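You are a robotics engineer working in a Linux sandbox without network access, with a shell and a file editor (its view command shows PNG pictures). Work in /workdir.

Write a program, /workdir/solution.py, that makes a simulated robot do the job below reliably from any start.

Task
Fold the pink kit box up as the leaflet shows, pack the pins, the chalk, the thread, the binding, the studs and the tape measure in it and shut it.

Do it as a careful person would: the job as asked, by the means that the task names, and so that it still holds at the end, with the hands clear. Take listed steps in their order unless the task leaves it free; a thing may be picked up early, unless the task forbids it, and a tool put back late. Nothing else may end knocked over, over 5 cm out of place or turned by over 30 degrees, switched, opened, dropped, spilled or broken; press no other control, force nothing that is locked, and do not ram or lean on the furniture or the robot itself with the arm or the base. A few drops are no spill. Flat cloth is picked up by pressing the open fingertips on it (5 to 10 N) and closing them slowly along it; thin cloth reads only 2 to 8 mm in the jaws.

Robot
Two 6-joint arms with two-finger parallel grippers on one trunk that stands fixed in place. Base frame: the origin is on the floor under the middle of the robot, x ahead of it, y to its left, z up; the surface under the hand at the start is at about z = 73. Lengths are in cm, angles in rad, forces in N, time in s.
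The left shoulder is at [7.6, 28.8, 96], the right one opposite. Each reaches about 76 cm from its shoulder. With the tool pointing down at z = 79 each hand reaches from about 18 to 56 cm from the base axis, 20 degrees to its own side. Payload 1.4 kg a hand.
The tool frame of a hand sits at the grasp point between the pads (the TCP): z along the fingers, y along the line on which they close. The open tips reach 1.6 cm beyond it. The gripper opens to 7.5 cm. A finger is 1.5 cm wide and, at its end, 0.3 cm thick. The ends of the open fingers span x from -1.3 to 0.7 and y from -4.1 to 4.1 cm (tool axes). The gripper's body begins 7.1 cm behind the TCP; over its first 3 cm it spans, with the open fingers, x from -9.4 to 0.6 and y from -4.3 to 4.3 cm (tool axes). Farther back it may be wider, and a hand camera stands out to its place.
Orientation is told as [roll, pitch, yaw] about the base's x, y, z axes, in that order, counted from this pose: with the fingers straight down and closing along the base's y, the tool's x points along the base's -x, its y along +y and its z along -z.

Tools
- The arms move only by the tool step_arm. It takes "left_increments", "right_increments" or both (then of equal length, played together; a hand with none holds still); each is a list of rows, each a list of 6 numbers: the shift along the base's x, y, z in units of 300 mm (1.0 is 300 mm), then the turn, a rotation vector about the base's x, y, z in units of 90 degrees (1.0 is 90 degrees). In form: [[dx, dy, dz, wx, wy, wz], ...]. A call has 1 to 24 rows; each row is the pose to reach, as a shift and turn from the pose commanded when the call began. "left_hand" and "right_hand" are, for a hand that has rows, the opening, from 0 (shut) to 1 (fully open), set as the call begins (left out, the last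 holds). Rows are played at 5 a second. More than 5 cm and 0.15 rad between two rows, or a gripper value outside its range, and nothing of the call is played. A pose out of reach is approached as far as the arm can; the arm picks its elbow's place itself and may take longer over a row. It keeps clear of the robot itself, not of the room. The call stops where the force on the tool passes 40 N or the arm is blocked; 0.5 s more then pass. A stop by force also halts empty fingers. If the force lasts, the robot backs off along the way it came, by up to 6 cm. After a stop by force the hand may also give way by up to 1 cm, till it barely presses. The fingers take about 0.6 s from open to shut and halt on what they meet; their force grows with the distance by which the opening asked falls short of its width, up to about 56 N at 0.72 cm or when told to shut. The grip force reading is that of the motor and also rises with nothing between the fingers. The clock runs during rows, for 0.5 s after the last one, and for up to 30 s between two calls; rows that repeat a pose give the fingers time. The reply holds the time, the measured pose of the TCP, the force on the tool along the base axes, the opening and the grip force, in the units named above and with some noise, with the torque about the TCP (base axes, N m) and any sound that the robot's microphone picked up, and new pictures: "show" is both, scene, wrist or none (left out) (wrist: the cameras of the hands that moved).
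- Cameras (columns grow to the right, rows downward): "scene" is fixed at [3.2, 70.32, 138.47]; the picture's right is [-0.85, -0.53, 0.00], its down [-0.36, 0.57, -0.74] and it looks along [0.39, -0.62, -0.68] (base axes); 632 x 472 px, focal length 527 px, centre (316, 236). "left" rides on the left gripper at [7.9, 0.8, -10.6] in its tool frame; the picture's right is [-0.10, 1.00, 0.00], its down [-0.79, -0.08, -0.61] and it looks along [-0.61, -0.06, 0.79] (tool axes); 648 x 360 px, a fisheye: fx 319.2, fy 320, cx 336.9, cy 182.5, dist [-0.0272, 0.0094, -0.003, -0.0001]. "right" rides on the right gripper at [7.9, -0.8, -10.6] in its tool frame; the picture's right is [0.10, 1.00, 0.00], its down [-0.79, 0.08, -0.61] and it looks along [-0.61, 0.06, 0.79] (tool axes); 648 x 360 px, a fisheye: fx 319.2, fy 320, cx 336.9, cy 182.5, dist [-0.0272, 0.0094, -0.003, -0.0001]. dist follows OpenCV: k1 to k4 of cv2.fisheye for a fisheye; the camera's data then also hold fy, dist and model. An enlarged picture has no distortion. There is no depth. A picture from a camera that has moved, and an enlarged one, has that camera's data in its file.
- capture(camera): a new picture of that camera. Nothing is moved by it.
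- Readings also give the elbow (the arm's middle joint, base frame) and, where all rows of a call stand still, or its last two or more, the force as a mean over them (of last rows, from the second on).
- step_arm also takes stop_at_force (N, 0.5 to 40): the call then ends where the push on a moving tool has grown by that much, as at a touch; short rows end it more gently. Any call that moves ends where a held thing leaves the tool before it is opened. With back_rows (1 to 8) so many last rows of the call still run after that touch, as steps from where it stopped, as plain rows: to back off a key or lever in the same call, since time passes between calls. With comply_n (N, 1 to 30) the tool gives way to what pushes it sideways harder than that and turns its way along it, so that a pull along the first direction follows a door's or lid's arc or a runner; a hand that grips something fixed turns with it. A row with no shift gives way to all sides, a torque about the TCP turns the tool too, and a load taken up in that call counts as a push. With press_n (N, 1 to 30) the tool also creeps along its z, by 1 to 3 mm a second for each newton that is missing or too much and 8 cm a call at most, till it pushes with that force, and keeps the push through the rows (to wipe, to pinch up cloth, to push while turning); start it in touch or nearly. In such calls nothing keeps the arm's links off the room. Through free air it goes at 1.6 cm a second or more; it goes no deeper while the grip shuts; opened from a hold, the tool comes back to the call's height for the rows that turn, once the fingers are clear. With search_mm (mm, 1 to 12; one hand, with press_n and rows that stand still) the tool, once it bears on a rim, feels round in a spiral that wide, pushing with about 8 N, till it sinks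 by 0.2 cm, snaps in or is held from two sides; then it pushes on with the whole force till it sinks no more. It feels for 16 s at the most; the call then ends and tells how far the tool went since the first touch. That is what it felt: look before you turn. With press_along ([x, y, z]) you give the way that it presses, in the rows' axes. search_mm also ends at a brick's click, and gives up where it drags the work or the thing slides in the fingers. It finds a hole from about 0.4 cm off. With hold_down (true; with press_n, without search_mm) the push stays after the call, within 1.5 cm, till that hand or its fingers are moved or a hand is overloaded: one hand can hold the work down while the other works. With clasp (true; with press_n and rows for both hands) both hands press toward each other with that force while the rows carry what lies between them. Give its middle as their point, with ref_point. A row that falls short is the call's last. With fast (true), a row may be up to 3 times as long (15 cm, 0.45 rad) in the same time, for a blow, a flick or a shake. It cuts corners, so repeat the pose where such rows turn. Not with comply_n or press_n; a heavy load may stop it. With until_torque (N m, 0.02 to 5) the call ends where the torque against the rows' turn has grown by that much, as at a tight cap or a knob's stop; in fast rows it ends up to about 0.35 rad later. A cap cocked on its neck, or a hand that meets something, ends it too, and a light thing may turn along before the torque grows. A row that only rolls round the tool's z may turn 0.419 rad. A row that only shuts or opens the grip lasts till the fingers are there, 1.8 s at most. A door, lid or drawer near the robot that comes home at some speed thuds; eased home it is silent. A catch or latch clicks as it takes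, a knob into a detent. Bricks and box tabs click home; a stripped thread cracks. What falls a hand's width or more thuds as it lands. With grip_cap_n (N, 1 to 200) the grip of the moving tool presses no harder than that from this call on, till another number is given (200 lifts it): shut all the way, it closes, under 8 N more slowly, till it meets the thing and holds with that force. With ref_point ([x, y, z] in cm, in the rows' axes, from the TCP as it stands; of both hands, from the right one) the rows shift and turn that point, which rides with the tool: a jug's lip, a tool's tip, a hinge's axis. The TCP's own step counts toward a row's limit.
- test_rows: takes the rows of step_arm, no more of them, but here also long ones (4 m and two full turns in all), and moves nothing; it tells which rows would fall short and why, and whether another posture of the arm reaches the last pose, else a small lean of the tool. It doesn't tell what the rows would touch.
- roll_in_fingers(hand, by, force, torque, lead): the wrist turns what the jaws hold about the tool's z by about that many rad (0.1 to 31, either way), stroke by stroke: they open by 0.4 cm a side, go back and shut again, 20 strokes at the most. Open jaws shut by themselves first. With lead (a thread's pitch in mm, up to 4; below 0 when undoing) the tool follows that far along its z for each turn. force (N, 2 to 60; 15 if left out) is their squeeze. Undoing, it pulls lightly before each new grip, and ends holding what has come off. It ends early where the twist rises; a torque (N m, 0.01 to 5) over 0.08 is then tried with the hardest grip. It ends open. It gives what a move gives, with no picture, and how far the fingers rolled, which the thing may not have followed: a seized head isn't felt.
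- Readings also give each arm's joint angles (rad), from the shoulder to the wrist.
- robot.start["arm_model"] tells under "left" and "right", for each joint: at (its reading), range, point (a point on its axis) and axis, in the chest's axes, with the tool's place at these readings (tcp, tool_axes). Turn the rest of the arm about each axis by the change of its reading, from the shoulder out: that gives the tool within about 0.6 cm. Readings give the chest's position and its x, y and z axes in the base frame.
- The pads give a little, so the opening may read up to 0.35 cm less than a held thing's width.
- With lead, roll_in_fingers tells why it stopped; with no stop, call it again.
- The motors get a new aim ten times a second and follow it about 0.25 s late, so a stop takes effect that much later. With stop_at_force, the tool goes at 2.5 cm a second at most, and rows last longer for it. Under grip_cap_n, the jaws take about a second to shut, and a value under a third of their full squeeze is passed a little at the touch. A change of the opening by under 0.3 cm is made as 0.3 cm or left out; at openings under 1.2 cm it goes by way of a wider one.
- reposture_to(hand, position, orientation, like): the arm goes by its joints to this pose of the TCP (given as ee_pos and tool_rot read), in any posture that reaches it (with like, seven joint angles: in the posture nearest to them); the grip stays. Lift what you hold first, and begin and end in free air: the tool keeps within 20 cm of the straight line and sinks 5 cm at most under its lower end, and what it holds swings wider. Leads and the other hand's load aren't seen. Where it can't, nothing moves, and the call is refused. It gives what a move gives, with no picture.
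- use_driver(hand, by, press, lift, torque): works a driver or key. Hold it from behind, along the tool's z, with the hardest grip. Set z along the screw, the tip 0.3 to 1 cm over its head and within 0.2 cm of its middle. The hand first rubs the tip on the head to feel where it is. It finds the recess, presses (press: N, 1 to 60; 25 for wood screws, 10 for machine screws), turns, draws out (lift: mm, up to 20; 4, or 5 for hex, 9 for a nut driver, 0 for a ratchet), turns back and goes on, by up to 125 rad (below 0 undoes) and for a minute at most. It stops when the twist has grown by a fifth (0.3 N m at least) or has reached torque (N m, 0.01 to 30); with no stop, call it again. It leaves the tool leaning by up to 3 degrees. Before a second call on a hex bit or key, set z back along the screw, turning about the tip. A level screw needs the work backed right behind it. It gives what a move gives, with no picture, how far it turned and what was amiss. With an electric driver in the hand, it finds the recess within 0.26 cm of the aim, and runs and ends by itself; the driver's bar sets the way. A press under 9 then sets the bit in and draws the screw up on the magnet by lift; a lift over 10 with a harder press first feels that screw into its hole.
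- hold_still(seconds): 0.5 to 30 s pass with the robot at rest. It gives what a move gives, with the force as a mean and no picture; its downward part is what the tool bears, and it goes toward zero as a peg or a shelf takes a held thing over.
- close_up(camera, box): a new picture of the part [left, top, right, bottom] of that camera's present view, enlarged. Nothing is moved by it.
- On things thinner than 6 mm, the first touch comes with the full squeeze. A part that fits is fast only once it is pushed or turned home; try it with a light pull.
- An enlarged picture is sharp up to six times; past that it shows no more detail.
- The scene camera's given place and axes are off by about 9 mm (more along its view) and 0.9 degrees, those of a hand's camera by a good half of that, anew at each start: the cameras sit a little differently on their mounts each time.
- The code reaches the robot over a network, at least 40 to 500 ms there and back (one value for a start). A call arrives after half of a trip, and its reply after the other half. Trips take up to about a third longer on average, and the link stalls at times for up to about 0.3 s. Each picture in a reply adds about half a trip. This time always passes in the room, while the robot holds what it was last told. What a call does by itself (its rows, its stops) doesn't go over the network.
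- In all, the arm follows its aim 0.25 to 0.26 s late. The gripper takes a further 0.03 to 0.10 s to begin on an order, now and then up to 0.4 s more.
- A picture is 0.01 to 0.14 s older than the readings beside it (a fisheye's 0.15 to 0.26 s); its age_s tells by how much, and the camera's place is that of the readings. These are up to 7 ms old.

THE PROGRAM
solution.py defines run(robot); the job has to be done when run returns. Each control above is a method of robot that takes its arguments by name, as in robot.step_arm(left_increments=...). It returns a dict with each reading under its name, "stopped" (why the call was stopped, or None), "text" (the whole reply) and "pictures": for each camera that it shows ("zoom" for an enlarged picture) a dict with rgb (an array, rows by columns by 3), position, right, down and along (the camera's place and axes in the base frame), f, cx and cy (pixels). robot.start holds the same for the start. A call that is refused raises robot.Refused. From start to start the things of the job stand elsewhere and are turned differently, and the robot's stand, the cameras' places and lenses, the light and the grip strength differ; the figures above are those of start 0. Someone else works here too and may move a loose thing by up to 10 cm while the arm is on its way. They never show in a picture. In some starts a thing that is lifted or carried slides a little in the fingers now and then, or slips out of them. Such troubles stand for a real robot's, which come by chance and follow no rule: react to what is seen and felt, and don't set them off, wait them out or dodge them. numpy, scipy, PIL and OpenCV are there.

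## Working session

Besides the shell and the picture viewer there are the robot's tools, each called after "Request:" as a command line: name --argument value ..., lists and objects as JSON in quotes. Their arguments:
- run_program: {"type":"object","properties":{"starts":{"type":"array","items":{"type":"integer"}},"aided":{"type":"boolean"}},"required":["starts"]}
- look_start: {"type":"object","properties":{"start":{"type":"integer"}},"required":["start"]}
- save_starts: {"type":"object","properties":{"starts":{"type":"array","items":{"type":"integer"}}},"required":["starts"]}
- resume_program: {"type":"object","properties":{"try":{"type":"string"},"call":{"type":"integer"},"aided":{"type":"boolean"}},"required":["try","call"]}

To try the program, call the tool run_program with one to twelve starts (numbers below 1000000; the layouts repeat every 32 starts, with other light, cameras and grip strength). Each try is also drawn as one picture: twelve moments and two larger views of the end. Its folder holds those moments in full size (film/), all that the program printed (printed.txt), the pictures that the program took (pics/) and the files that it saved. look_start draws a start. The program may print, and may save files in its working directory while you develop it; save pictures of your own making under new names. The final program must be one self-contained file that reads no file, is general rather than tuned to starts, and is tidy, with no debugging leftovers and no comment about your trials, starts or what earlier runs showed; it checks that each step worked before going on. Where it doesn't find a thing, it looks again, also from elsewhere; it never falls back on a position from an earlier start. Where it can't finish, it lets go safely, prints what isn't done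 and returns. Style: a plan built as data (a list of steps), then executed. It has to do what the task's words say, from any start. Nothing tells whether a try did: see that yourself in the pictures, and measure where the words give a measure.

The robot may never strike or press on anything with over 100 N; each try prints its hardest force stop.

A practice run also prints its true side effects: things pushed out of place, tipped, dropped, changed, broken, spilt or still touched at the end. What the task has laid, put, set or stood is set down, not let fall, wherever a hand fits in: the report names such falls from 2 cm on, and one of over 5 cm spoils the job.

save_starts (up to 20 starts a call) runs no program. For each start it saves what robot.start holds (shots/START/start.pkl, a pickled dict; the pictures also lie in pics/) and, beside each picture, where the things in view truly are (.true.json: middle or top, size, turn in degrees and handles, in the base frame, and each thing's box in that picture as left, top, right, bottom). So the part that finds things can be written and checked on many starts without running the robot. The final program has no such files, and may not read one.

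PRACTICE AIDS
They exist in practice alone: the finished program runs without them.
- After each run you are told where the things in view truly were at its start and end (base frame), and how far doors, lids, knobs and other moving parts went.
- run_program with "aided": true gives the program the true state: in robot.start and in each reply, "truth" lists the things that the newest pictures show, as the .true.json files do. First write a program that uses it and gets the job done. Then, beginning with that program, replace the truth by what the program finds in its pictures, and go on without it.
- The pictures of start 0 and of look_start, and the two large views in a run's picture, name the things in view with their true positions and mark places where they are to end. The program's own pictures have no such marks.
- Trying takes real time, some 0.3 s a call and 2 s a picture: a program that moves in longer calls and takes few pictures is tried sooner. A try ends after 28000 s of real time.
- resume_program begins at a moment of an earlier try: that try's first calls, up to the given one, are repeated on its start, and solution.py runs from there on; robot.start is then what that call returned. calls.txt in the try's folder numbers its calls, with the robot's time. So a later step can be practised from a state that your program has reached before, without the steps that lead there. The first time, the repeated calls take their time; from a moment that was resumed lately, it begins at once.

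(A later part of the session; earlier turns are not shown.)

```bash
cd /workdir; cat src/g_site.py
```

```text
# ---------------------------------------------------------------- hands on the card

@dataclass(frozen=True)
class Section:
    """An upright plane across a crease, in the box's frame: u runs outward from the origin, v up from the table.

    The jaws close within this plane, the camera is on one side of it, and the tool may be pitched out of it.
    """
    origin: tuple
    outward: tuple
    facing: int = 1
    pitch: float = 0

    @classmethod
    def across(cls, crease, facing, pitch=0, along=0.0):
        """At a crease of the flat blank, shifted along it toward the camera's side."""
        panel = BLANK[crease]
        return cls(tuple(panel.hinge + along * facing * np.array(panel.outward)[::-1] * (-1, 1)), panel.outward, facing, pitch)

    def vector(self, uv):
        return np.array((*self.outward, 0.0)) * uv[0] + UP * uv[1]

    def tip(self, uv, tilt, off=0.0, force=(0, 0), bearing=None):
        """The wrist tilted outward, and at uv the point between the fingertips, or that off cm farther out.

        The force acts there too, unless bearing says how far out it does.
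        """
        axes = axes_of(self.vector(-polar(90 - tilt)), self.facing * np.cross(UP, self.vector((1, 0)))) @ rot(Y, self.pitch)
        place = (*self.origin, 0) + self.vector(uv - off * polar(-tilt)) - TIP * axes[:, 2]
        outer = axes[:, 1] @ self.vector(polar(-tilt))
        return Aim(pose(place, axes), self.vector(force), np.array([0, outer * (off if bearing is None else bearing), TIP]))

    def grip(self, angle, radius, press=0):
        """Holding by its faces a flap that stands at this angle, and pressing its crease onto the table."""
        aim = self.tip((0, CARD / 2) + radius * polar(angle), 90 - angle, force=(0, -press))
        return replace(aim, point=((*self.origin, 0) - aim.pose[:3, 3]) @ aim.pose[:3, :3])


@dataclass(frozen=True)
class Grasp:
    """The left hand taking a flap of this length, at rest at this angle, by its faces."""
    section: Section
    length: float
    rest: float

    @property
    def tilt(self):
        return float(np.clip(66 - self.rest, 0, 40))

    @property
    def overlap(self):
        lowest = 0.45 + 0.75 * abs(np.sin(np.radians(self.section.pitch)))
        return min(2.2, (self.length * polar(self.rest)[1] - lowest) / polar(self.tilt)[0])

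    @property
    def radius(self):
        return self.length - self.overlap - 0.3 * min(1, abs(90 - self.tilt - self.rest) / 28)

    def scoop(self, out, width=3.3):
        """The outer finger reaching under the flap's edge, so far out from it."""
        tip = self.length * polar(self.rest) - self.overlap * polar(90 - self.tilt) + (0.15 + out, 0)
        return self.section.tip(tip, self.tilt, width / 2)

    def at(self, angle, press=0):
        return self.section.grip(angle, self.radius, press)

    def above(self):
        return self.scoop(1.1).backed(6)

    def aims(self):
        return [self.above(), self.scoop(1.1), self.at(90 - self.tilt, 4)]

    def take(self, rig):
        """From above, close the jaws on the flap."""
        if self.overlap < 0.4:
            raise Trouble('the flap lies too flat')
        rig.follow('left', [self.scoop(1.1).backed(3)], pace=1.5, width=3.3, free=True)
        rig.follow('left', [self.scoop(1.1), self.scoop(0.1)], pace=0.7)
        rig.follow('left', [self.scoop(0.1, 1.5)], width=1.5, cap=40)
        rig.follow('left', [self.at(90 - self.tilt)], pace=0.6, width=0, rest=4)
        if not 0.05 < rig.width('left') < 0.7:
            raise Trouble('the flap is not between the jaws')

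    def swing(self, rig, start, end):
        rig.follow('left', [self.at(angle, 5) for angle in np.linspace(start, end, int(abs(end - start) / 6) + 2)])

    def let_go(self, rig, angle, rest):
        """Open as far as the flap springs back from this angle, and draw off it."""
        rig.follow('left', [self.at(angle)], pace=0.8)
        rig.grip('left', max(3, 2 * self.length * abs(polar(angle - rest)[1]) + 1.2), rest=3)
        rig.follow('left', [self.at(angle).backed(6)], pace=2, rest=2)


PITCHES = 0, 10, -10, 20, -20, 30, -30


# ---------------------------------------------------------------- where to work

EASY, FIT = 2.0, 0.7
# The share of an aim's force that must be reached; the right hand only holds down.
NEEDED = {'left': 1.0, 'right': 0.68}
LIFTED = 17


@dataclass(frozen=True)
class Way:
    """A way to do a step: its choice, the aims in the box's frame that the hands must reach, and its drawback.

    With points to hold, the right hand presses the box down at one of them, in a stance found for the purpose.
    With the poses of the card's panels, a wrist that comes low has to keep clear of them.
    """
    choice: object
    left: list = ()
    right: list = ()
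    drawback: float = 0
    hold: list = ()
    stance: Aim = None
    card: np.ndarray = None


class Site(Rig):
    """The rig, with the means to judge where the box should lie and to bring it there."""

    def __init__(self, robot):
        super().__init__(robot)
        self.tries = Counter()

    def lenience(self, step):
        """The degrees by which a fold may fall short, once doing it again has not helped."""
        return 3 * max(0, self.tries[step] - 1)

    def ease(self, hand, aim):
        """How comfortably an arm takes up each of a stack of aims; below 0 it cannot."""
        errors = self.belief.x[SLOT[hand]]

        def gap_as_read(q):
            return trunk_gap(hand, twisted(chain(hand, q)[0], np.r_[-errors[10:13], 0, 0, 0]))

        q = joints(hand, aim.pose) - errors[:6]
        ease = 10 * joint_room(q)
        near = ease > 0
        aim = replace(aim, pose=aim.pose[near], force=np.broadcast_to(aim.force, (len(near), 3))[near])
        limits = [ease[near], gap_as_read(q[near]) - 0.8, self.room_gap(balls(hand, aim.pose), BALLS[:, 3]) + 1]
        if aim.force.any():
            q, lean = aim.leaning(hand)
            limits += [10 * joint_room(q - errors[:6]) + 0.7, gap_as_read(q - errors[:6]) - 0.3, MAX_LEAN + 0.7 - NEEDED[hand] * lean]
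        ease[near] = np.min(limits, 0)
        return ease

    def wrist_ease(self, hand, T, frames, card):
        """How well the wrist's motor clears the table, the surroundings and the card, with the box at each of the frames."""
        motor = motor_balls(hand, *chain(hand, joints(hand, T))[1:])
        local = carried(np.linalg.inv(frames), motor)
        gaps = np.minimum(card_gap(card, local), local[..., 2]).min(-1) - MOTOR
        return np.minimum(gaps - 0.5, self.room_gap(motor, MOTOR))

    def rate(self, way, frames, bar=0):
        """The least ease along a way, for the box lying at each of the frames; exact only where above the bar."""
        rating = np.full(len(frames), EASY)
        if len(way.hold):
            rating = np.minimum(rating, (68 - norm((carried(frames, way.hold) - SHOULDER['right'])[..., :2]).min(-1)) / 4)
        for hand in HANDS:
            for aim in getattr(way, hand)[::-1]:
                alive = rating > bar
                if alive.any():
                    rating[alive] = np.minimum(rating[alive], self.ease(hand, aim.within(frames[alive])))
                    if way.card is not None and aim.pose[2, 2] > -0.75:
                        alive = rating > bar
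                        rating[alive] = np.minimum(rating[alive], self.wrist_ease(hand, frames[alive] @ aim.pose, frames[alive], way.card))
        return rating

    def rate_best(self, ways, frames):
        """For each of the frames, the rating of the best of these ways, less its drawback; 0 if none will do."""
        best = np.zeros(len(frames))
        for way in ways:
            best = np.maximum(best, (1 - way.drawback) * self.rate(way, frames, best / (1 - way.drawback)))
        return best

    def find_stance(self, way, angles, frame):
        """How well the right hand can hold the box down clear of the card and the left arm, and the aim for it."""
        which, swing, tilt, roll = np.array(list(product(range(len(way.hold)), range(-60, 61, 20), range(10, 60, 9),
                                                         range(-120, 121, 30)))).T
        tips = carried(frame, way.hold)[which]
        ahead = tips - SHOULDER['right']
        ahead = np.c_[polar(np.degrees(np.arctan2(ahead[:, 1], ahead[:, 0])) + swing), 0 * swing]
        axes = axes_of(ahead * polar(tilt)[:, 1:] - UP * polar(tilt)[:, :1], -ahead) @ rot(UP, roll[:, None])
        aim = Aim(pose(tips - TIP * axes[..., 2], axes), -14 * UP)
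        rating = np.minimum(self.ease('right', aim), self.ease('right', aim.shifted(8 * UP)))
        for refused in self.refused:
            rating[norm(balls('right', aim.pose) - balls('right', refused)).max(-1) < 5] = 0
        alive = np.flatnonzero(rating > 0)
        poses = np.linalg.inv(frame) @ aim.pose
        rating[alive] = np.minimum(rating[alive], 1.3 * (body_gap(poses[alive], angles, 0) - 0.5))
        gap = np.where(rating > 0, 6.0, 0)
        for left in way.left:
            alive = np.flatnonzero(gap > 0)
            pressing = chain('right', replace(aim, pose=aim.pose[alive]).command('right'))[0]
            gap[alive] = np.minimum(gap[alive], arms_gap('right', np.array([aim.pose[alive], pressing]), frame @ left.pose).min(0))
        rating = np.minimum(rating, gap / 2)
        best = np.argmax(np.minimum(rating, 1.3) + gap / 8 - tilt / 200 - 0.03 * which - 9 * (rating <= 0))
        return rating[best], Aim(poses[best])

    def choose(self, ways, frame):
        """The best of these ways for the box lying there, and its rating."""
        rated = [((1 - way.drawback) * self.rate(way, frame[None])[0], way) for way in ways]
        best = 0, None
        for rating, way in sorted(rated, key=lambda pair: -pair[0])[:3]:
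            if rating > best[0] and len(way.hold):
                ease, stance = self.find_stance(way, self.belief.angles, frame)
                rating, way = min(rating, ease), replace(way, stance=stance)
            if rating > best[0]:
                best = rating, way
        return best

    def leeway(self, frames):
        """For the box at each of the frames: its gap to the surroundings, or its want of support."""
        rim = rim_points(fold(self.belief.angles))
        hull = cv2.convexHull(rim[:, :2].astype(np.float32))[:, 0]
        points = carried(frames, np.r_[rim[::20], np.c_[hull, 0 * hull[:, 0]]])
        gap = np.minimum(lookup(np.minimum(self.room.to_board, self.room.to_tall), points), norm(points[..., :2]) - 14).min(-1)
        floor = carried(frames, [(0, 0, 0), *[(*corner, 0) for corner in BLANK['floor'].outline]])
        support = lookup(self.room.to_edge, floor) - (7, -3, -3, -3, -3)
        return np.minimum(gap, support.min(-1))

    def approach(self, hand, aim, width, way):
        """Fly to an aim over the box and look from there; follow the box if it has moved."""
        if not self.arms[OTHER[hand]].aim.force.any():
            self.park(OTHER[hand])
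        for _ in range(3):
            self.fly(hand, aim.within(self.frame).pose, width, floor=3)
            shift = self.look(hand)
            if shift > 1 and self.rate(way, self.frame[None])[0] <= 0:
                raise Trouble('the box has moved out of reach')
            if shift < 2:
                return
        raise Trouble('the box does not lie still')

    def hold_down(self, way, force):
        """Press the box onto the table with the right hand's shut fingers."""
        self.approach('right', way.stance.shifted(8 * UP), 0, way)
        self.follow('right', [way.stance.shifted(3 * UP), way.stance.shifted(1.8 * UP)], pace=1.8, free=True)
        self.follow('right', [way.stance, replace(way.stance, force=-force * UP)], pace=0.5)

    def rehearse(self, way):
        """Ask the robot whether the left arm can go this way beside the right one."""
        aims = [replace(aim, pose=self.belief.read_tool('left', aim.pose)) for aim in (aim.within(self.frame) for aim in way.left)]
        commands = np.array([chain('left', aim.command('left'))[0] for aim in aims])
        if 'other arm' in self.call('test_rows', left_increments=as_rows(self.arms['left'].command, commands))['text']:
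            raise Trouble('the arms would meet')

    def lift_holder(self, way):
        self.follow('right', [way.stance, way.stance.shifted(8 * UP)], pace=2)

    def handles(self):
        """The ways to move the box: by a side that stands up, or else by the fingertips pressed on its floor."""
        angles, ways = self.belief.angles, []
        for side, facing, pitch in product(('left side', 'right side'), (1, -1), PITCHES):
            grasp = Grasp(Section.across(side, facing, pitch, 1), WALL, angles[side])
            if grasp.rest > LIFTED and body_gap(grasp.at(90).pose, angles, CARD, [side]) > 0.6:
                ways.append(Way((side, grasp), [grasp.at(90).backed(6), grasp.at(90)], drawback=abs(pitch) / 100))
        if max(angles['left side'], angles['right side']) < 45:
            for y, turn in product((-5, 5), range(0, 360, 90)):
                drag = Section((0, y), tuple(polar(turn))).tip((0, CARD), 0, force=(0, -9))
                ways.append(Way(None, [drag.shifted(7 * UP), drag], drawback=0.5))
        return ways

    def routes(self, handles):
        """A grid of free spots, and the cheapest route to each: nodes count the spots unheld, then held by each handle."""
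        here = self.belief.spot
        offsets = np.stack(np.meshgrid(np.arange(-40, 41, 2), np.arange(-60, 61, 2), np.arange(-180, 180, 6), indexing='ij'), -1)
        spots, away = here + offsets, norm(offsets * (1, 1, 0.4))
        inside = (away == 0) | (spots[..., 0] > 18) & (norm(spots[..., :2] - SHOULDER['left'][:2]) < 66)
        leeway = np.full(inside.shape, -np.inf)
        leeway[inside] = self.leeway(lying(spots[inside]))
        free = leeway > np.minimum(1.0, leeway[away == 0] - 0.8 + 0.15 * away)
        index = np.where(free, np.cumsum(free).reshape(free.shape) - 1, -1)
        spots, leeway, frames, count, start = spots[free], leeway[free], lying(spots[free]), free.sum(), index[away == 0][0]

        moves = [m for m in product((-1, 0, 1), repeat=3) if m > (0, 0, 0)]
        padded = np.pad(np.pad(index, ((1, 1), (1, 1), (0, 0)), constant_values=-1), ((0, 0), (0, 0), (1, 1)), 'wrap')
        pairs = [np.c_[np.arange(count), np.roll(padded, np.negative(m), (0, 1, 2))[1:-1, 1:-1, 1:-1][free],
                       np.full(count, round(10 * norm(np.array(m) * (2, 2, 1.5))))] for m in moves]
        a, b, length = np.concatenate([pair[pair[:, 1] >= 0] for pair in pairs]).T
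        links = []
        for layer, way in enumerate(handles, 1):
            ease = self.rate(way, frames)
            strain = 1 + 2 * way.drawback + 2 * np.maximum(0, 2.5 - leeway) + np.maximum(0, 1.5 - ease)
            ok = (ease[a] > 0.4) & (ease[b] > 0.4) & (bool(way.choice) | (spots[a, 2] == spots[b, 2]))
            stops = np.flatnonzero(ease > 0.4)
            takes = stops[self.rate(Way(None, way.choice[1].aims() if way.choice else []), frames[stops]) > 0.25]
            held, effort = layer * count, length[ok] / 40 * (strain[a[ok]] + strain[b[ok]])
            links += [(a[ok] + held, b[ok] + held, effort), (b[ok] + held, a[ok] + held, effort),
                      (takes, takes + held, np.full(len(takes), 60.0 if way.choice else 120.0)), (stops + held, stops, np.ones(len(stops)))]
        a, b, effort = map(np.concatenate, zip(*links))
        graph = sparse.coo_matrix((effort, (a, b)), ((len(handles) + 1) * count,) * 2).tocsr()
        cost, came = dijkstra(graph, indices=start, return_predecessors=True)
        return spots, cost[:count] + 8 * np.maximum(0, 3 - leeway), came

    def best_spot(self, spots, cost, steps):
        """The worth and number of the spot that suits the first of these steps, and as many of the next as may be."""
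        frames, angles = lying(spots), self.belief.angles
        ways, alive = steps[0].ways(self, angles), np.flatnonzero(np.isfinite(cost))
        worth = np.full(len(spots), -np.inf)
        worth[alive] = -cost[alive]
        for k, step in enumerate(steps[:6]):
            rating = self.rate_best(step.ways(self, angles), frames[alive])
            worth[alive] += np.interp(rating, (0, FIT, EASY), (0, 70, 90)) if k else np.interp(rating, (0, FIT, EASY), (-600, 0, 90))
            worth[alive[rating <= 0]] -= 0 if k else np.inf
            alive, angles = alive[rating > 0.5 * FIT], {**angles, **step.outcome}
        best = -np.inf, None
        for _ in range(25):
            spot = worth.argmax()
            if worth[spot] <= best[0]:
                break
            shortfall = self.rate_best(ways, frames[[spot]])[0] - self.choose(ways, frames[spot])[0]
            if shortfall < self.rate_best(ways, frames[[spot]])[0] and worth[spot] - 150 * shortfall > best[0]:
                best = worth[spot] - 150 * shortfall, spot
            worth[norm(np.c_[spots[:, :2] - spots[spot, :2], wrap(spots[:, 2] - spots[spot, 2]) / 3]) < 5] = -np.inf
        return best

    def first_leg(self, steps):
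        """The handle and the spots for the first part of the way to a better place, or nothing if there is none."""
        handles = self.handles()
        spots, cost, came = self.routes(handles)
        nodes = [self.best_spot(spots, cost, steps)[1]]
        if nodes[0] is None:
            raise Trouble('there is no place at which it can be done')
        while came[nodes[-1]] >= 0:
            nodes.append(came[nodes[-1]])
        layers, places = np.divmod(nodes[-2::-1], len(spots))
        if len(layers):
            path = spots[places[:layers.argmin()]]
            path[:, 2] = np.unwrap(path[:, 2], period=360)
            path[1:-1] = (path[:-2] + path[1:-1] + path[2:]) / 3
            return handles[layers[0] - 1], path

    def slide(self, handle, path):
        """Slide the box over the table through these spots."""
        planned = self.belief.spot.copy()
        side, grasp = handle.choice or (None, None)
        self.approach('left', grasp.above() if grasp else handle.left[0], 3.3 if grasp else 6, handle)
        shift = self.belief.spot - planned
        if norm(shift * (1, 1, 0.3)) > 2:
            return
        frames = lying(path + np.linspace(1, 0, len(path))[:, None] * shift)
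        if grasp:
            grasp = replace(grasp, rest=self.belief.angles[side])
            grasp.take(self)
            grasp.swing(self, 90 - grasp.tilt, 90)
            self.move('left', [grasp.at(90, 0.5).within(T) for T in frames], pace=2)
            self.belief.expect_spot(path[-1])
            self.belief.expect({side: max(grasp.rest, 50)}, 4)
            grasp.let_go(self, 90, self.belief.angles[side])
        else:
            above, drag = handle.left
            self.follow('left', [drag.shifted(1.2 * UP), drag.shifted(0), drag], pace=0.5)
            pulls = 4 * unit(np.diff(frames[:, :3, 3], axis=0))
            self.move('left', [replace(drag.within(T), force=drag.force + pull) for T, pull in zip(frames[1:], pulls)], pace=1, rest=2)
            self.belief.expect_spot(path[-1], 2)
            self.follow('left', [drag.shifted(0), above], pace=1.5)
        self.look('left', 'scene')

    def prepare(self, steps):
        """Bring the box to where the first of these steps can be done, and return the way to do it."""
        for _ in range(7):
            rating, way = self.choose(steps[0].ways(self, self.belief.angles), self.frame)
            leg = rating < FIT and self.first_leg(steps)
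            if not leg:
                break
            self.slide(*leg)
        if way is None:
            raise Trouble('the box does not lie where it can be worked on')
        return way
```

```bash
cd /workdir; cat src/k_plan.py
```

```text
# ---------------------------------------------------------------- the job

class Bench(Site):
    """The site, with what is known of the things to pack."""

    def __init__(self, robot):
        super().__init__(robot)
        self.sights = []

    def foot_at(self, place):
        """The height above the table of what lies under a place."""
        if card_gap(self.belief.frames(), np.array([*place[:2], TABLE + CARD / 2])) < 0.1:
            return CARD
        return BOARD if self.room is None or lookup(self.room.to_board, place[None])[0] < 0 else 0

    def spot_thing(self, name, views, miss, within=14):
        """Note where these views show a thing, if any does; its yaw stays as near as it can to what it was."""
        fits = [fit for view in views for fit in find_thing(view, THINGS[name], self.foot_at)
                if fit[0] < miss and (name not in self.things or norm(fit[1][:2] - self.things[name][0][:2]) < within)]
        if not fits:
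            return False
        _, spot, foot = min(fits, key=lambda fit: fit[0])
        yaw = self.things[name][0][2] if name in self.things else 0
        self.things[name] = np.array([*spot[:2], yaw if THINGS[name].round else yaw + wrap(2 * (spot[2] - yaw)) / 2]), foot
        x, y, _ = carried(np.linalg.inv(self.frame), [(*spot[:2], TABLE)])[0]
        self.packed.pop(name, None)
        if abs(x) < 9.2 and abs(y) < 6.6:
            self.packed[name] = np.array([x, y, spot[2] - self.belief.spot[2]])
        return True

    def view(self, camera):
        shot = self.picture(camera)
        return self.belief.true_view(shot.view, shot.tool)

    def locate(self, name, hand, miss=0.3):
        """Measure where a thing lies, and return whether the hand's camera shows it from where it is."""
        if self.spot_thing(name, [self.view(hand)], miss):
            return True
        self.hunt(name)
        return False

    def hunt(self, name):
        """Look for a thing from above where it last was, then all over the table."""
        targets = [self.things[name][0][:2]] if name in self.things else []
        for target in targets + [(x, y) for y in (-20, 0, 20, -35, 35) for x in (52, 32)]:
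            hand = 'right' if target[1] < 5 else 'left'
            for _ in self.tour(hand, np.array(target), 1, (15,), 5):
                if self.spot_thing(name, [self.view(hand), self.view('scene')], 0.3, np.inf):
                    return
        raise Trouble(f'the {name} cannot be found')

    def carry(self, hand, name, lifted, above, put):
        """Carry the gripped thing up, over to an aim above the box and down, and let go of it there."""
        width = self.width(hand)
        self.move(hand, lifted, pace=2)
        if self.width(hand) > width - 1:
            self.fly(hand, above.within(self.frame).pose, floor=3)
        if self.width(hand) > width - 1:
            self.look(hand)
            self.follow(hand, [put.shifted(2.2 * UP)], pace=1.5, free=True)
            self.follow(hand, [put], pace=0.6)
        if self.width(hand) < width - 1:
            self.hunt(name)
            raise Trouble(f'the {name} slipped out')
        self.grip(hand, width + 1)
        self.follow(hand, [above], pace=2, rest=2)
        self.things[name] = np.array([*carried(self.frame, [(*THINGS[name].slot, 0)])[0, :2], self.belief.spot[2] + 90]), CARD
        self.packed[name] = np.array([*THINGS[name].slot, 90])

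    def viewpoints(self, hand, target, count, heights):
        """Poses, as unlike each other as may be, from which a hand's camera looks at a place on the table."""
        height, lean, azimuth, roll = np.array(list(product(heights, (0, 18, 36), range(0, 360, 45), range(0, 360, 30)))).T
        ahead = np.c_[polar(azimuth), 0 * azimuth]
        axes = axes_of(ahead * polar(lean)[:, 1:] - UP * polar(lean)[:, :1], -ahead) @ rot(UP, roll[:, None])
        eye, sight = axes @ (7.9, 0, -10.6), axes @ (-0.61, 0, 0.79)
        places = (*target, TABLE) - eye + sight * ((height + eye[:, 2]) / np.minimum(sight[:, 2], -0.1))[:, None]
        poses = pose(places, axes)[sight[:, 2] < -0.5]
        q = joints(hand, poses)
        poses = poses[(joint_room(q) > 0.15) & (abs(q[:, 0]) < 1.22) & (self.clearances(hand, poses).min(0) > 2.5)]
        chosen, q = [], joints(hand, poses)
        novelty = -poses[:, 2, :3] @ (-0.61, 0, 0.79)
        for _ in range(min(count, len(poses))):
            chosen.append(novelty.argmax())
            novelty = norm(q[:, None] - q[chosen]).min(1)
        return poses[sorted(chosen, key=lambda k: q[k, 5])]

    def tour(self, hand, target, count, heights, floor):
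        """Stop with the open hand at each viewpoint to which there is a free way."""
        self.park(OTHER[hand])
        for T in self.viewpoints(hand, target, count, heights):
            if self.flight(hand, T, floor)[0] > -1:
                self.fly(hand, T, JAWS, floor)
                yield

    def chart(self, *cameras):
        """Look at the box, and add the pictures to the map of the table and the things on it."""
        shots = [self.picture(camera) for camera in cameras]
        if not self.belief.spot.any():
            self.belief.expect_spot(self.search([self.belief], shots).belief.spot)
        self.see(shots)
        self.sights += [(self.belief.true_view(shot.view, shot.tool), shot.hidden) for shot in shots]
        for name in THINGS:
            self.spot_thing(name, [view for view, _ in self.sights[-len(shots):]], 0.2 if name in self.things else 0.5)
        self.room = Room(self.sights, self.belief.frames(), np.array([spot[:2] for spot, _ in self.things.values()]))

    def survey(self):
        """Find everything, and learn the errors of the arms and cameras by viewing the flat blank from several sides."""
        for hand in HANDS:
            shot = self.picture(hand)
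            self.belief.see_fingers(shot.view, shot.tool)
        self.chart('scene', *HANDS)
        for hand in HANDS:
            self.park(hand)
        self.chart('scene')
        for hand, y, count in (('right', 7, 4), ('left', -6, 3), ('left', 14, 3)):
            target = min(carried(self.frame, [(x, y + dy, 0) for x in (-6, 6) for dy in (-8, 8)])[:, :2],
                         key=lambda place: norm(place - SHOULDER[hand][:2]))
            for _ in self.tour(hand, target, count, (9, 13), 4):
                self.chart(hand)
        for name in THINGS:
            if name not in self.things:
                self.hunt(name)

    def find_again(self):
        """Look at the box from high up with each hand in turn, and find it wherever it is and however its lid stands."""
        shots = [self.picture(hand) for hand in HANDS for _ in self.tour(hand, self.belief.spot[:2], 2, (24, 28), 15)]
        self.park('right')
        self.see(shots + [self.picture('scene')], [lid_angles(total) for total in (0, 25, 50, 75, 100)] if self.packed else [])

    def retreat(self):
        """Let go of the card and take both hands up and away, whichever can go first."""
        for hand in 2 * HANDS:
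            if not self.parked(hand):
                with suppress(Trouble):
                    here = Aim(self.tool(hand))
                    self.move(hand, [here], pace=2, width=max(3, self.width(hand) + 1), rest=2)
                    if self.clearances(hand, here.pose)[2:].min() < 2:
                        self.move(hand, [here.backed(4), here.backed(4).shifted(4 * UP)], pace=1.5)
                with suppress(Trouble):
                    self.park(hand)


def make_plan(first, second):
    """The leaflet's steps, then the packing, then the lid; first and second name the two sides."""
    on_lid = tuple(product((0, 6, -6), (13, 20, 4)))
    at_the_ends, on_flap = ((0, -3), (0, 26), (7, 22), (-7, 22), (5, -3), (-5, -3)), ((7, 30), (-7, 30))
    plan = []
    for side in (first, second):
        plan += [Prise(f'{side} side', 1.2), Fold(f'{side} side', 146, 76)]
    plan += [Ear(f'{side} front ear', on_lid, 16) for side in (first, second)]
    plan += [Prise('inner wall', 0.4, 37), RaiseFront(), RollOver()]
    plan += [Ear(f'{side} back ear', at_the_ends + on_flap, 10) for side in (first, second)]
    for side in (first, second):
        plan += [Prise(f'{side} wing', 1.0), Fold(f'{side} wing', 156, 87)]
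    plan += [Prise('lid flap', 1.0), Fold('lid flap', 102, 52)]
    # The back ears are checked once more, for one that has been brushed outward pins the back wall down.
    plan += [Ear(f'{side} back ear', at_the_ends, 10) for side in (first, second)]
    plan += [Pack(name) for name in THINGS]
    return plan + [CreaseLid(), Shut()]


def best_plan(rig):
    """The plan that begins with the side that is easier to get at."""
    spots, cost, _ = rig.routes(rig.handles())
    return max(make_plan('left', 'right'), make_plan('right', 'left'), key=lambda plan: rig.best_spot(spots, cost, plan[:2])[0])


def execute(rig, plan, at=0):
    """Do each step until it is seen to be done, going back to the one before if that has come undone."""
    while at < len(plan):
        step = plan[at]
        if step.done(rig):
            at += 1
        elif at and not plan[at - 1].done(rig):
            at -= 1
        elif rig.tries[step] == step.tries:
            return plan[at:]
        else:
            rig.tries[step] += 1
            try:
                step.perform(rig, rig.prepare([later for later in plan[at:] if not later.done(rig)]))
            except Trouble as trouble:
                print(f'While {step}: {trouble}')
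                recover(rig)
    return []


def recover(rig):
    for _ in range(3):
        try:
            rig.retreat()
            rig.belief.loosen(0.7, 2, 4)
            rig.find_again()
            return
        except Trouble as trouble:
            print(f'While drawing back: {trouble}')


def run(robot):
    rig = Bench(robot)
    try:
        rig.survey()
        left = execute(rig, best_plan(rig))
    except Trouble as trouble:
        left = [f'everything ({trouble})']
    with suppress(Trouble):
        rig.retreat()
    print('Not done: ' + ', '.join(map(str, left)) if left else 'The box is folded, packed and shut.')
```

```bash
cd /workdir; cat src/h_steps.py; cat src/i_pack.py
```

```text
# ---------------------------------------------------------------- folding the tray

def sections(crease, pitches):
    """The sections at which a flap may be worked, each with its drawback."""
    for pitch, share, facing in product(pitches, (0, 0.34, -0.34), (1, -1)):
        if share >= 0 or not pitch:
            yield Section.across(crease, facing, pitch, share * BLANK[crease].breadth), abs(pitch) / 100 + abs(share) / 6


def flat_points(*places):
    return [(x, y, CARD) for x, y in places]


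@dataclass(frozen=True)
class Prise:
    """Lift a flap off the table: one fingertip presses inside its crease, the other pushes its edge, and the hand rolls."""
    crease: str
    inside: float
    roll: float = 42
    tries = 8
    PRESS = 20
    GAP = 1.42

    def __str__(self):
        return f'lifting the {self.crease}'

    @property
    def outcome(self):
        return {self.crease: 24}

    def done(self, rig):
        return rise(rig.belief.angles, self.crease) >= np.degrees(np.arcsin(self.GAP / BLANK[self.crease].length))

    def span(self, angle, roll=0):
        """The opening that reaches from the inner fingertip to the edge of the flap."""
        return self.inside * polar(roll)[0] + polar(angle - roll) @ (BLANK[self.crease].length, CARD / 2)

    def rolled(self, section, rest, roll, press):
        angle = roll + np.degrees(np.arcsin(polar(rest)[1] + self.inside * polar(roll)[1] / BLANK[self.crease].length))
        return section.tip((-self.inside, CARD), -roll, -self.span(angle, roll) / 2, (-0.15 * press, -press))

    def leaving(self, section):
        return section.tip((-self.inside - 1, 2), -self.roll, -3.4)

    @staticmethod
    def viewing(section):
        return section.tip((0, 6), -25)

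    def ways(self, rig, angles):
        ways = []
        for section, drawback in sections(self.crease, (0,)):
            aims = [self.rolled(section, 0, roll, self.PRESS) for roll in (0, self.roll)]
            if body_gap(stacked(aims), angles, 6.4).min() > 0.3:
                aims = [aims[0].backed(7), *aims, self.leaving(section), self.viewing(section)]
                ways.append(Way(section, aims, drawback=drawback, card=fold(angles)))
        return ways

    def perform(self, rig, way):
        section, rest = way.choice, max(0, rise(rig.belief.angles, self.crease))
        span = self.span(rest)
        width = min(JAWS, span + 1.3)
        landing = span - self.inside + 0.8 - width

        def level(u, v, width, press=0, pull=0):
            return section.tip((u, v), 2.5, -width / 2, (-pull, -press), -0.1 * width * (pull > 0))

        rig.approach('left', level(landing, 7, width), width, way)
        rig.follow('left', [level(landing, 1.4, width)], pace=2, free=True)
        rig.follow('left', [level(landing, CARD, width), level(landing, CARD, width, 8)], pace=0.5)
        rig.follow('left', [level(-self.inside, CARD, span, 8)], width=span - 0.05, cap=20, rest=2)
        rig.follow('left', [level(-self.inside, CARD, span, self.PRESS, 3)], pace=0.8, rest=0)
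        rig.grip('left', span - 2.5, cap=8)
        rig.follow('left', [self.rolled(section, rest, roll, self.PRESS) for roll in np.linspace(0, self.roll, 8)])
        rig.follow('left', [section.tip((-self.inside, CARD), -self.roll, -3.4, (0, -12))], width=6.8)
        rig.follow('left', [section.tip((-self.inside, CARD), -self.roll, -3.4), self.leaving(section), self.viewing(section)], pace=2, rest=2)
        own = rig.belief.angles[self.crease]
        rig.belief.expect({self.crease: own + 12}, 8)
        rig.look('left', doubts=[{self.crease: own}, {self.crease: own + 26}])


@dataclass(frozen=True)
class Fold:
    """Take a lifted flap by its faces, and hold it overbent so that it springs back to the wanted angle."""
    crease: str
    to: float
    enough: float
    tries = 5
    KEPT = 0.58

    def __str__(self):
        return f'folding the {self.crease}'

    @property
    def outcome(self):
        return {self.crease: self.KEPT * self.to}

    def done(self, rig):
        return rig.belief.angles[self.crease] >= self.enough - rig.lenience(self)

    def ways(self, rig, angles):
        ways = []
        for section, drawback in sections(self.crease, PITCHES):
            grasp = Grasp(section, BLANK[self.crease].length, angles[self.crease])
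            turning = [grasp.at(angle, 5) for angle in (90, (90 + self.to) / 2, self.to)]
            low = body_gap(stacked(turning), angles, CARD, BLANK).min()
            skip = [name for name in PANELS if rides_on(name, self.crease)] + [BLANK[self.crease].parent]
            if low > -0.1 and body_gap(stacked(grasp.aims() + turning), angles, CARD, skip).min() > 0.1:
                ways.append(Way(grasp, grasp.aims() + turning, drawback=drawback, card=fold(angles)))
        return ways

    def perform(self, rig, way):
        rig.approach('left', way.choice.above(), 3.3, way)
        grasp = replace(way.choice, rest=rig.belief.angles[self.crease])
        rest = self.outcome[self.crease]
        grasp.take(rig)
        grasp.swing(rig, 90 - grasp.tilt, self.to)
        rig.wait(22)
        grasp.swing(rig, self.to, rest + 3)
        grasp.let_go(rig, rest + 3, rest)
        rig.belief.expect(self.outcome)
        rig.belief.expect({name: -7 for name in CREASES if BLANK[name].parent == self.crease}, 3)
        rig.belief.loosen(0.4, 1.5, 0)
        rig.look('left', 'scene', doubts=[{self.crease: grasp.rest}])


@dataclass(frozen=True)
class Ear:
    """Take an ear from above and swing it in about its upright crease, while the other hand holds the box down."""
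    crease: str
    hold: tuple
    press: float
    tries = 6
    ENOUGH = 78

    def __str__(self):
        return f'turning in the {self.crease}'

    @property
    def outcome(self):
        return {self.crease: 88}

    def done(self, rig):
        return rig.belief.angles[self.crease] >= self.ENOUGH - rig.lenience(self)

    def at(self, angles, angle, facing):
        """With the camera toward the ear's free end (facing 1), the fingers' slope needs more room from the crease."""
        panel = BLANK[self.crease]
        up, out = X * np.sign(panel.hinge[0]), np.array((*panel.outward, 0))
        radius = panel.length - (1.3 if facing > 0 else 1.6)
        place = up * (HALF_LENGTH + 2.44 + TIP) + out * (abs(panel.hinge[1]) + radius)
        return Aim(pose(place, axes_of(-up, facing * out))).within(fold({**angles, self.crease: angle})[PANELS.index(self.crease)])

    def ways(self, rig, angles):
        ways = []
        for facing, to, drawback in ((-1, 155, 0), (1, 148, 0.3)):
            aims = [self.at(angles, angle, facing) for angle in np.linspace(angles[self.crease], to, 4)]
            ways.append(Way((facing, to), [aims[0].backed(5), *aims, aims[2].backed(6)], drawback=drawback, hold=flat_points(*self.hold)))
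        return ways

    def perform(self, rig, way):
        facing, to = way.choice
        rig.hold_down(way, self.press)
        rig.approach('left', way.left[0], 3, way)
        rig.rehearse(way)
        angles, rest = rig.belief.angles, 0.58 * to

        def swing(start, end):
            rig.follow('left', [self.at(angles, angle, facing) for angle in np.linspace(start, end, int(abs(end - start) / 6) + 2)])

        start = self.at(angles, angles[self.crease], facing)
        rig.follow('left', [start.backed(3)], pace=1.5, free=True)
        rig.follow('left', [start], pace=1)
        rig.grip('left', 0, cap=25, rest=5)
        if not 0.05 < rig.width('left') < 0.7:
            raise Trouble('the ear is not between the jaws')
        swing(angles[self.crease], to)
        rig.wait(15)
        swing(to, rest)
        rig.grip('left', 2.3)
        rig.follow('left', [self.at(angles, rest, facing).backed(6)], pace=2, rest=2)
        rig.lift_holder(way)
        rig.belief.expect({self.crease: rest}, 8)
        rig.look('left', 'right', doubts=[{self.crease: angles[self.crease]}, {self.crease: rest - 25}])


FLOOR_POINTS = flat_points((0, 2), (4, 2), (-4, 2), (0, 4.5), (4, 4.5), (-4, 4.5))


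def rolled_in(angles):
    return angles['wall top'] + angles['inner wall'] > 88


@dataclass(frozen=True)
class RaiseFront:
    """Take the lifted inner wall and draw the front wall upright by it."""
    tries = 5
    outcome = {'front wall': 49, 'inner wall': 23}

    def __str__(self):
        return 'raising the front wall'

    def done(self, rig):
        return rig.belief.angles['front wall'] >= 42 or rolled_in(rig.belief.angles)

    @staticmethod
    def at(grasp, wall, end, force):
        """The front wall and the gripped inner wall at these angles to the table."""
        tip = (-WALL - TOP, CARD / 2) + WALL * polar(wall) + TOP * polar((wall + end) / 2) + grasp.radius * polar(end)
        return grasp.section.tip(tip, 90 - end, force=force * polar(wall + 90))

    def ways(self, rig, angles):
        ways = []
        for section, drawback in sections('inner wall', PITCHES[:5]):
            grasp = Grasp(section, INNER, rise(angles, 'inner wall'))
            aims = grasp.aims() + [self.at(grasp, 45, 75, 5), self.at(grasp, 90, 100, 5)]
            if body_gap(stacked(aims), angles, CARD, ['inner wall']).min() > 0.4:
                ways.append(Way(grasp, aims, drawback=drawback, hold=FLOOR_POINTS))
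        return ways

    def perform(self, rig, way):
        rig.hold_down(way, 18)
        rig.approach('left', way.choice.above(), 3.3, way)
        rig.rehearse(way)
        grasp = replace(way.choice, rest=rise(rig.belief.angles, 'inner wall'))
        grasp.take(rig)
        rising = zip(np.linspace(0, 90, 12), np.linspace(90 - grasp.tilt, 100, 12), [0, 3] + [5] * 10)
        rig.follow('left', [self.at(grasp, *stage) for stage in rising])
        rig.wait(10)
        rig.follow('left', [self.at(grasp, *stage) for stage in np.linspace((90, 100, 5), (52, 72, 0), 6)])
        rig.grip('left', 3)
        rig.follow('left', [self.at(grasp, 52, 72, 0).backed(6)], pace=2, rest=2)
        rig.lift_holder(way)
        before = {crease: rig.belief.angles[crease] for crease in self.outcome}
        rig.belief.expect(self.outcome, 8)
        rig.look('left', 'right', doubts=[before])


@dataclass(frozen=True)
class RollOver:
    """Push the front wall up, roll the inner wall over it between the jaws, and press with the palm till its tabs click."""
    tries = 4
    outcome = {'front wall': 90, 'wall top': 80, 'inner wall': 100, 'left side': 89, 'right side': 89}
    # The inner fingertip's u and v, the opening, the tilt, and the force along u and v.
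    STROKE = ((7.5, 13, 3.9, 0, 0, 0), (7.5, 7.2, 3.9, 0, 0, 0), (4.5, 7.4, 3.9, 0, 0, 0), (2, 8, 3.9, 0, -2, 0), (0, 8, 3.9, 0, -3, 0),
              (-1.2, 7.6, 3.9, 0, -4, -2), (-2.1, 6.5, 3.9, 0, -2, -5), (-2.3, 5, 3.9, 0, 0, -6), (-2.3, 3.8, 3.4, 0, 0, -6))
    # The same for an inner wall that has been rolled in before: the outer finger brings the front wall up.
    GATHER = ((-2.7, 12, 7.2, 0, 0, 0), (-2.7, 6.5, 7.2, 0, 0, 0), (-2.7, 3.1, 7.2, 0, 0, 0), (-4.5, 3.8, 7.2, 5, 0, 0),
              (-4.6, 4.9, 6, 11, -2, 0), (-5.7, 5.5, 6, 15, -3, 0), (-3.8, 5, 4, 15, 0, 0), (-2.6, 3.9, 2.8, 0, 0, -4))
    SQUEEZE = (-1.9, 3, 2.7, 0, 0, -6), (-1.3, 2.2, 1.9, 0, 0, -6), (-0.8, 2, 1, 0, 0, -3)
    # The palm's force, and the cap on the jaws'.
    PRESSES = (22, 8), (30, 5), (30, 200), (32, 3), (18, 200), (34, 3), (35, 200), (36, 3), (37, 5)

    def __str__(self):
        return 'locking the inner wall'

    def done(self, rig):
        angles = rig.belief.angles
        return angles['front wall'] > 80 and rise(angles, 'inner wall') > 255

    @staticmethod
    def stroke(section, u, v, width, tilt, *force):
        return section.tip((u, v), tilt, -width / 2, force)

    @staticmethod
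    def palm(section, v, pitch, press=0):
        aim = replace(section, pitch=pitch).tip((-TOP / 2, v), 0, force=(0, -press))
        return replace(aim, point=np.array([-9.4, 0, -6.6]))

    def ways(self, rig, angles):
        stages = (self.GATHER if rolled_in(angles) else self.STROKE) + self.SQUEEZE
        return [Way((section, stages), [self.stroke(section, *stages[k]) for k in (0, 1, 5, -1)] + [self.palm(section, 1.5, 24, 35)],
                    hold=FLOOR_POINTS) for section in (Section.across('front wall', facing, 0, 5) for facing in (1, -1))]

    def perform(self, rig, way):
        (section, stages), clicks = way.choice, rig.clicks
        rig.hold_down(way, 18)
        rig.approach('left', way.left[0], stages[0][2], way)
        rig.rehearse(way)
        rig.follow('left', [way.left[1]], pace=2, free=True)
        for width, run in groupby(stages[2:], lambda stage: stage[2]):
            rig.follow('left', [self.stroke(section, *stage) for stage in run], pace=0.9 if width > 3.5 else 0.4, width=width, cap=200, rest=2)
        rig.grip('left', 0, rest=5)
        rig.grip('left', 1.3)
        rig.follow('left', [self.palm(section, 2.6, 0), self.palm(section, 2.6, 24)])
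        rig.grip('left', 0, cap=12, rest=5)
        for press, cap in self.PRESSES:
            if rig.clicks < clicks + 2:
                with suppress(Halted):
                    rig.follow('left', [self.palm(section, 1.5, 24, press)], pace=0.5, width=0, cap=cap, rest=18)
        rig.follow('left', [self.palm(section, 2.5, 24)], pace=2)
        rig.grip('left', 3 if rig.clicks > clicks else JAWS)
        rig.follow('left', [self.palm(section, 9, 24), self.palm(section, 10, 0)], pace=2, rest=2)
        rig.lift_holder(way)
        sprung = [{'front wall': wall, 'wall top': 39, 'inner wall': 73} for wall in (53, 35, 70)]
        rig.belief.expect(self.outcome, 4)
        rig.look('left', 'right', 'scene', doubts=[] if rig.clicks >= clicks + 2 else sprung)


# ---------------------------------------------------------------- packing

def jaws_around(spot, foot, pitch, turn=0, cant=0):
    """The jaws across the narrow side of a thing: pitched about the line they close on, and canted across it."""
    level = axes_of(-UP, np.array([*polar(spot[2] + turn), 0]))
    axes = level @ rot(X, cant) @ rot(Y, pitch)
    tip = np.array([*spot[:2], foot + 0.6 + 0.006 * abs(pitch) + 0.025 * abs(cant)]) + 0.7 * level[:, 0]
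    return Aim(pose(tip - TIP * axes[:, 2], axes))


@dataclass(frozen=True)
class Pack:
    """Pick a thing up and set it down at its place in the box."""
    name: str
    tries = 6
    outcome = {}
    CARRY = 6.2

    def __str__(self):
        return f'packing the {self.name}'

    def done(self, rig):
        return self.name in rig.packed

    def pick(self, rig, hold):
        spot, foot = rig.things[self.name]
        return jaws_around(spot, TABLE + foot, *hold)

    def pick_ease(self, rig, hand, aim):
        """How well a hand reaches an aim at the thing, clear of the table, the box and the other things."""
        poses = stacked([aim, aim.shifted(self.CARRY * UP)])
        ease = min(10 * joint_room(joints(hand, poses) - rig.belief.x[SLOT[hand][:6]]).min(), trunk_gap(hand, poses).min() - 0.8)
        if ease <= 0:
            return ease
        skin = gripper_skin(6.6)
        lowest = (carried(aim.pose, skin[:, :3])[:, 2] - skin[:, 3]).min() - TABLE - rig.things[self.name][1] - 1.9
        tall = (lookup(rig.room.to_tall, balls(hand, aim.pose)) - BALLS[:, 3]).min() + 1
        return min(ease, 3 * lowest, tall)

    def ways(self, rig, angles):
        thing, ways = THINGS[self.name], []
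        for hand, pitch in product(HANDS[::-1], (0, 10, -12, -24, -34)):
            holds = product([pitch], range(0, 360, 30 if thing.round else 180), (0, 7, -7, 13, -13))
            ease, hold = max((min(self.pick_ease(rig, hand, self.pick(rig, hold)), 1.5) - abs(hold[2]) / 15, hold) for hold in holds)
            for yaw in (90, -90):
                put = jaws_around((*thing.slot, yaw), CARD + 0.1, pitch)
                if ease > 0.1 and body_gap(put.pose, angles, thing.size[1] + 0.9) > 0.1:
                    drawback = min(0.6, abs(pitch) / 100 + 0.3 * (1.5 - ease))
                    ways.append(Way((hand, hold), **{hand: [put.shifted(self.CARRY * UP), put]}, drawback=drawback))
        return ways

    def hover(self, rig, hand, hold):
        """Bring the open hand over the thing, following it if it has moved, and return the aim to pick it up at."""
        def go_over():
            rig.park(OTHER[hand])
            rig.fly(hand, self.pick(rig, hold).shifted(self.CARRY * UP).pose, min(JAWS, THINGS[self.name].size[1] + 2.6), floor=3)

        for _ in range(3):
            go_over()
            old = rig.things[self.name][0]
            in_view = rig.locate(self.name, hand)
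            if self.pick_ease(rig, hand, self.pick(rig, hold)) <= 0:
                raise Trouble(f'the {self.name} lay elsewhere')
            if norm((rig.things[self.name][0] - old) * (1, 1, 0.08)) < 2:
                if not in_view:
                    go_over()
                return self.pick(rig, hold)
        raise Trouble(f'the {self.name} does not lie still')

    def perform(self, rig, way):
        (hand, hold), thing = way.choice, THINGS[self.name]
        above, put = getattr(way, hand)
        pick = self.hover(rig, hand, hold)
        rig.move(hand, [pick.shifted(2.5 * UP)], pace=2, free=True)
        rig.move(hand, [pick], pace=1)
        rig.grip(hand, 0, cap=22, rest=6)
        if abs(rig.width(hand) + 0.15 - thing.size[1]) > 0.8:
            rig.grip(hand, min(JAWS, max(rig.width(hand), thing.size[1]) + 2))
            raise Trouble(f'the jaws did not close on the {self.name}')
        rig.carry(hand, self.name, [pick.shifted(self.CARRY * UP)], above, put)
        rig.look(hand)
        rig.locate(self.name, hand, 0.6)
```

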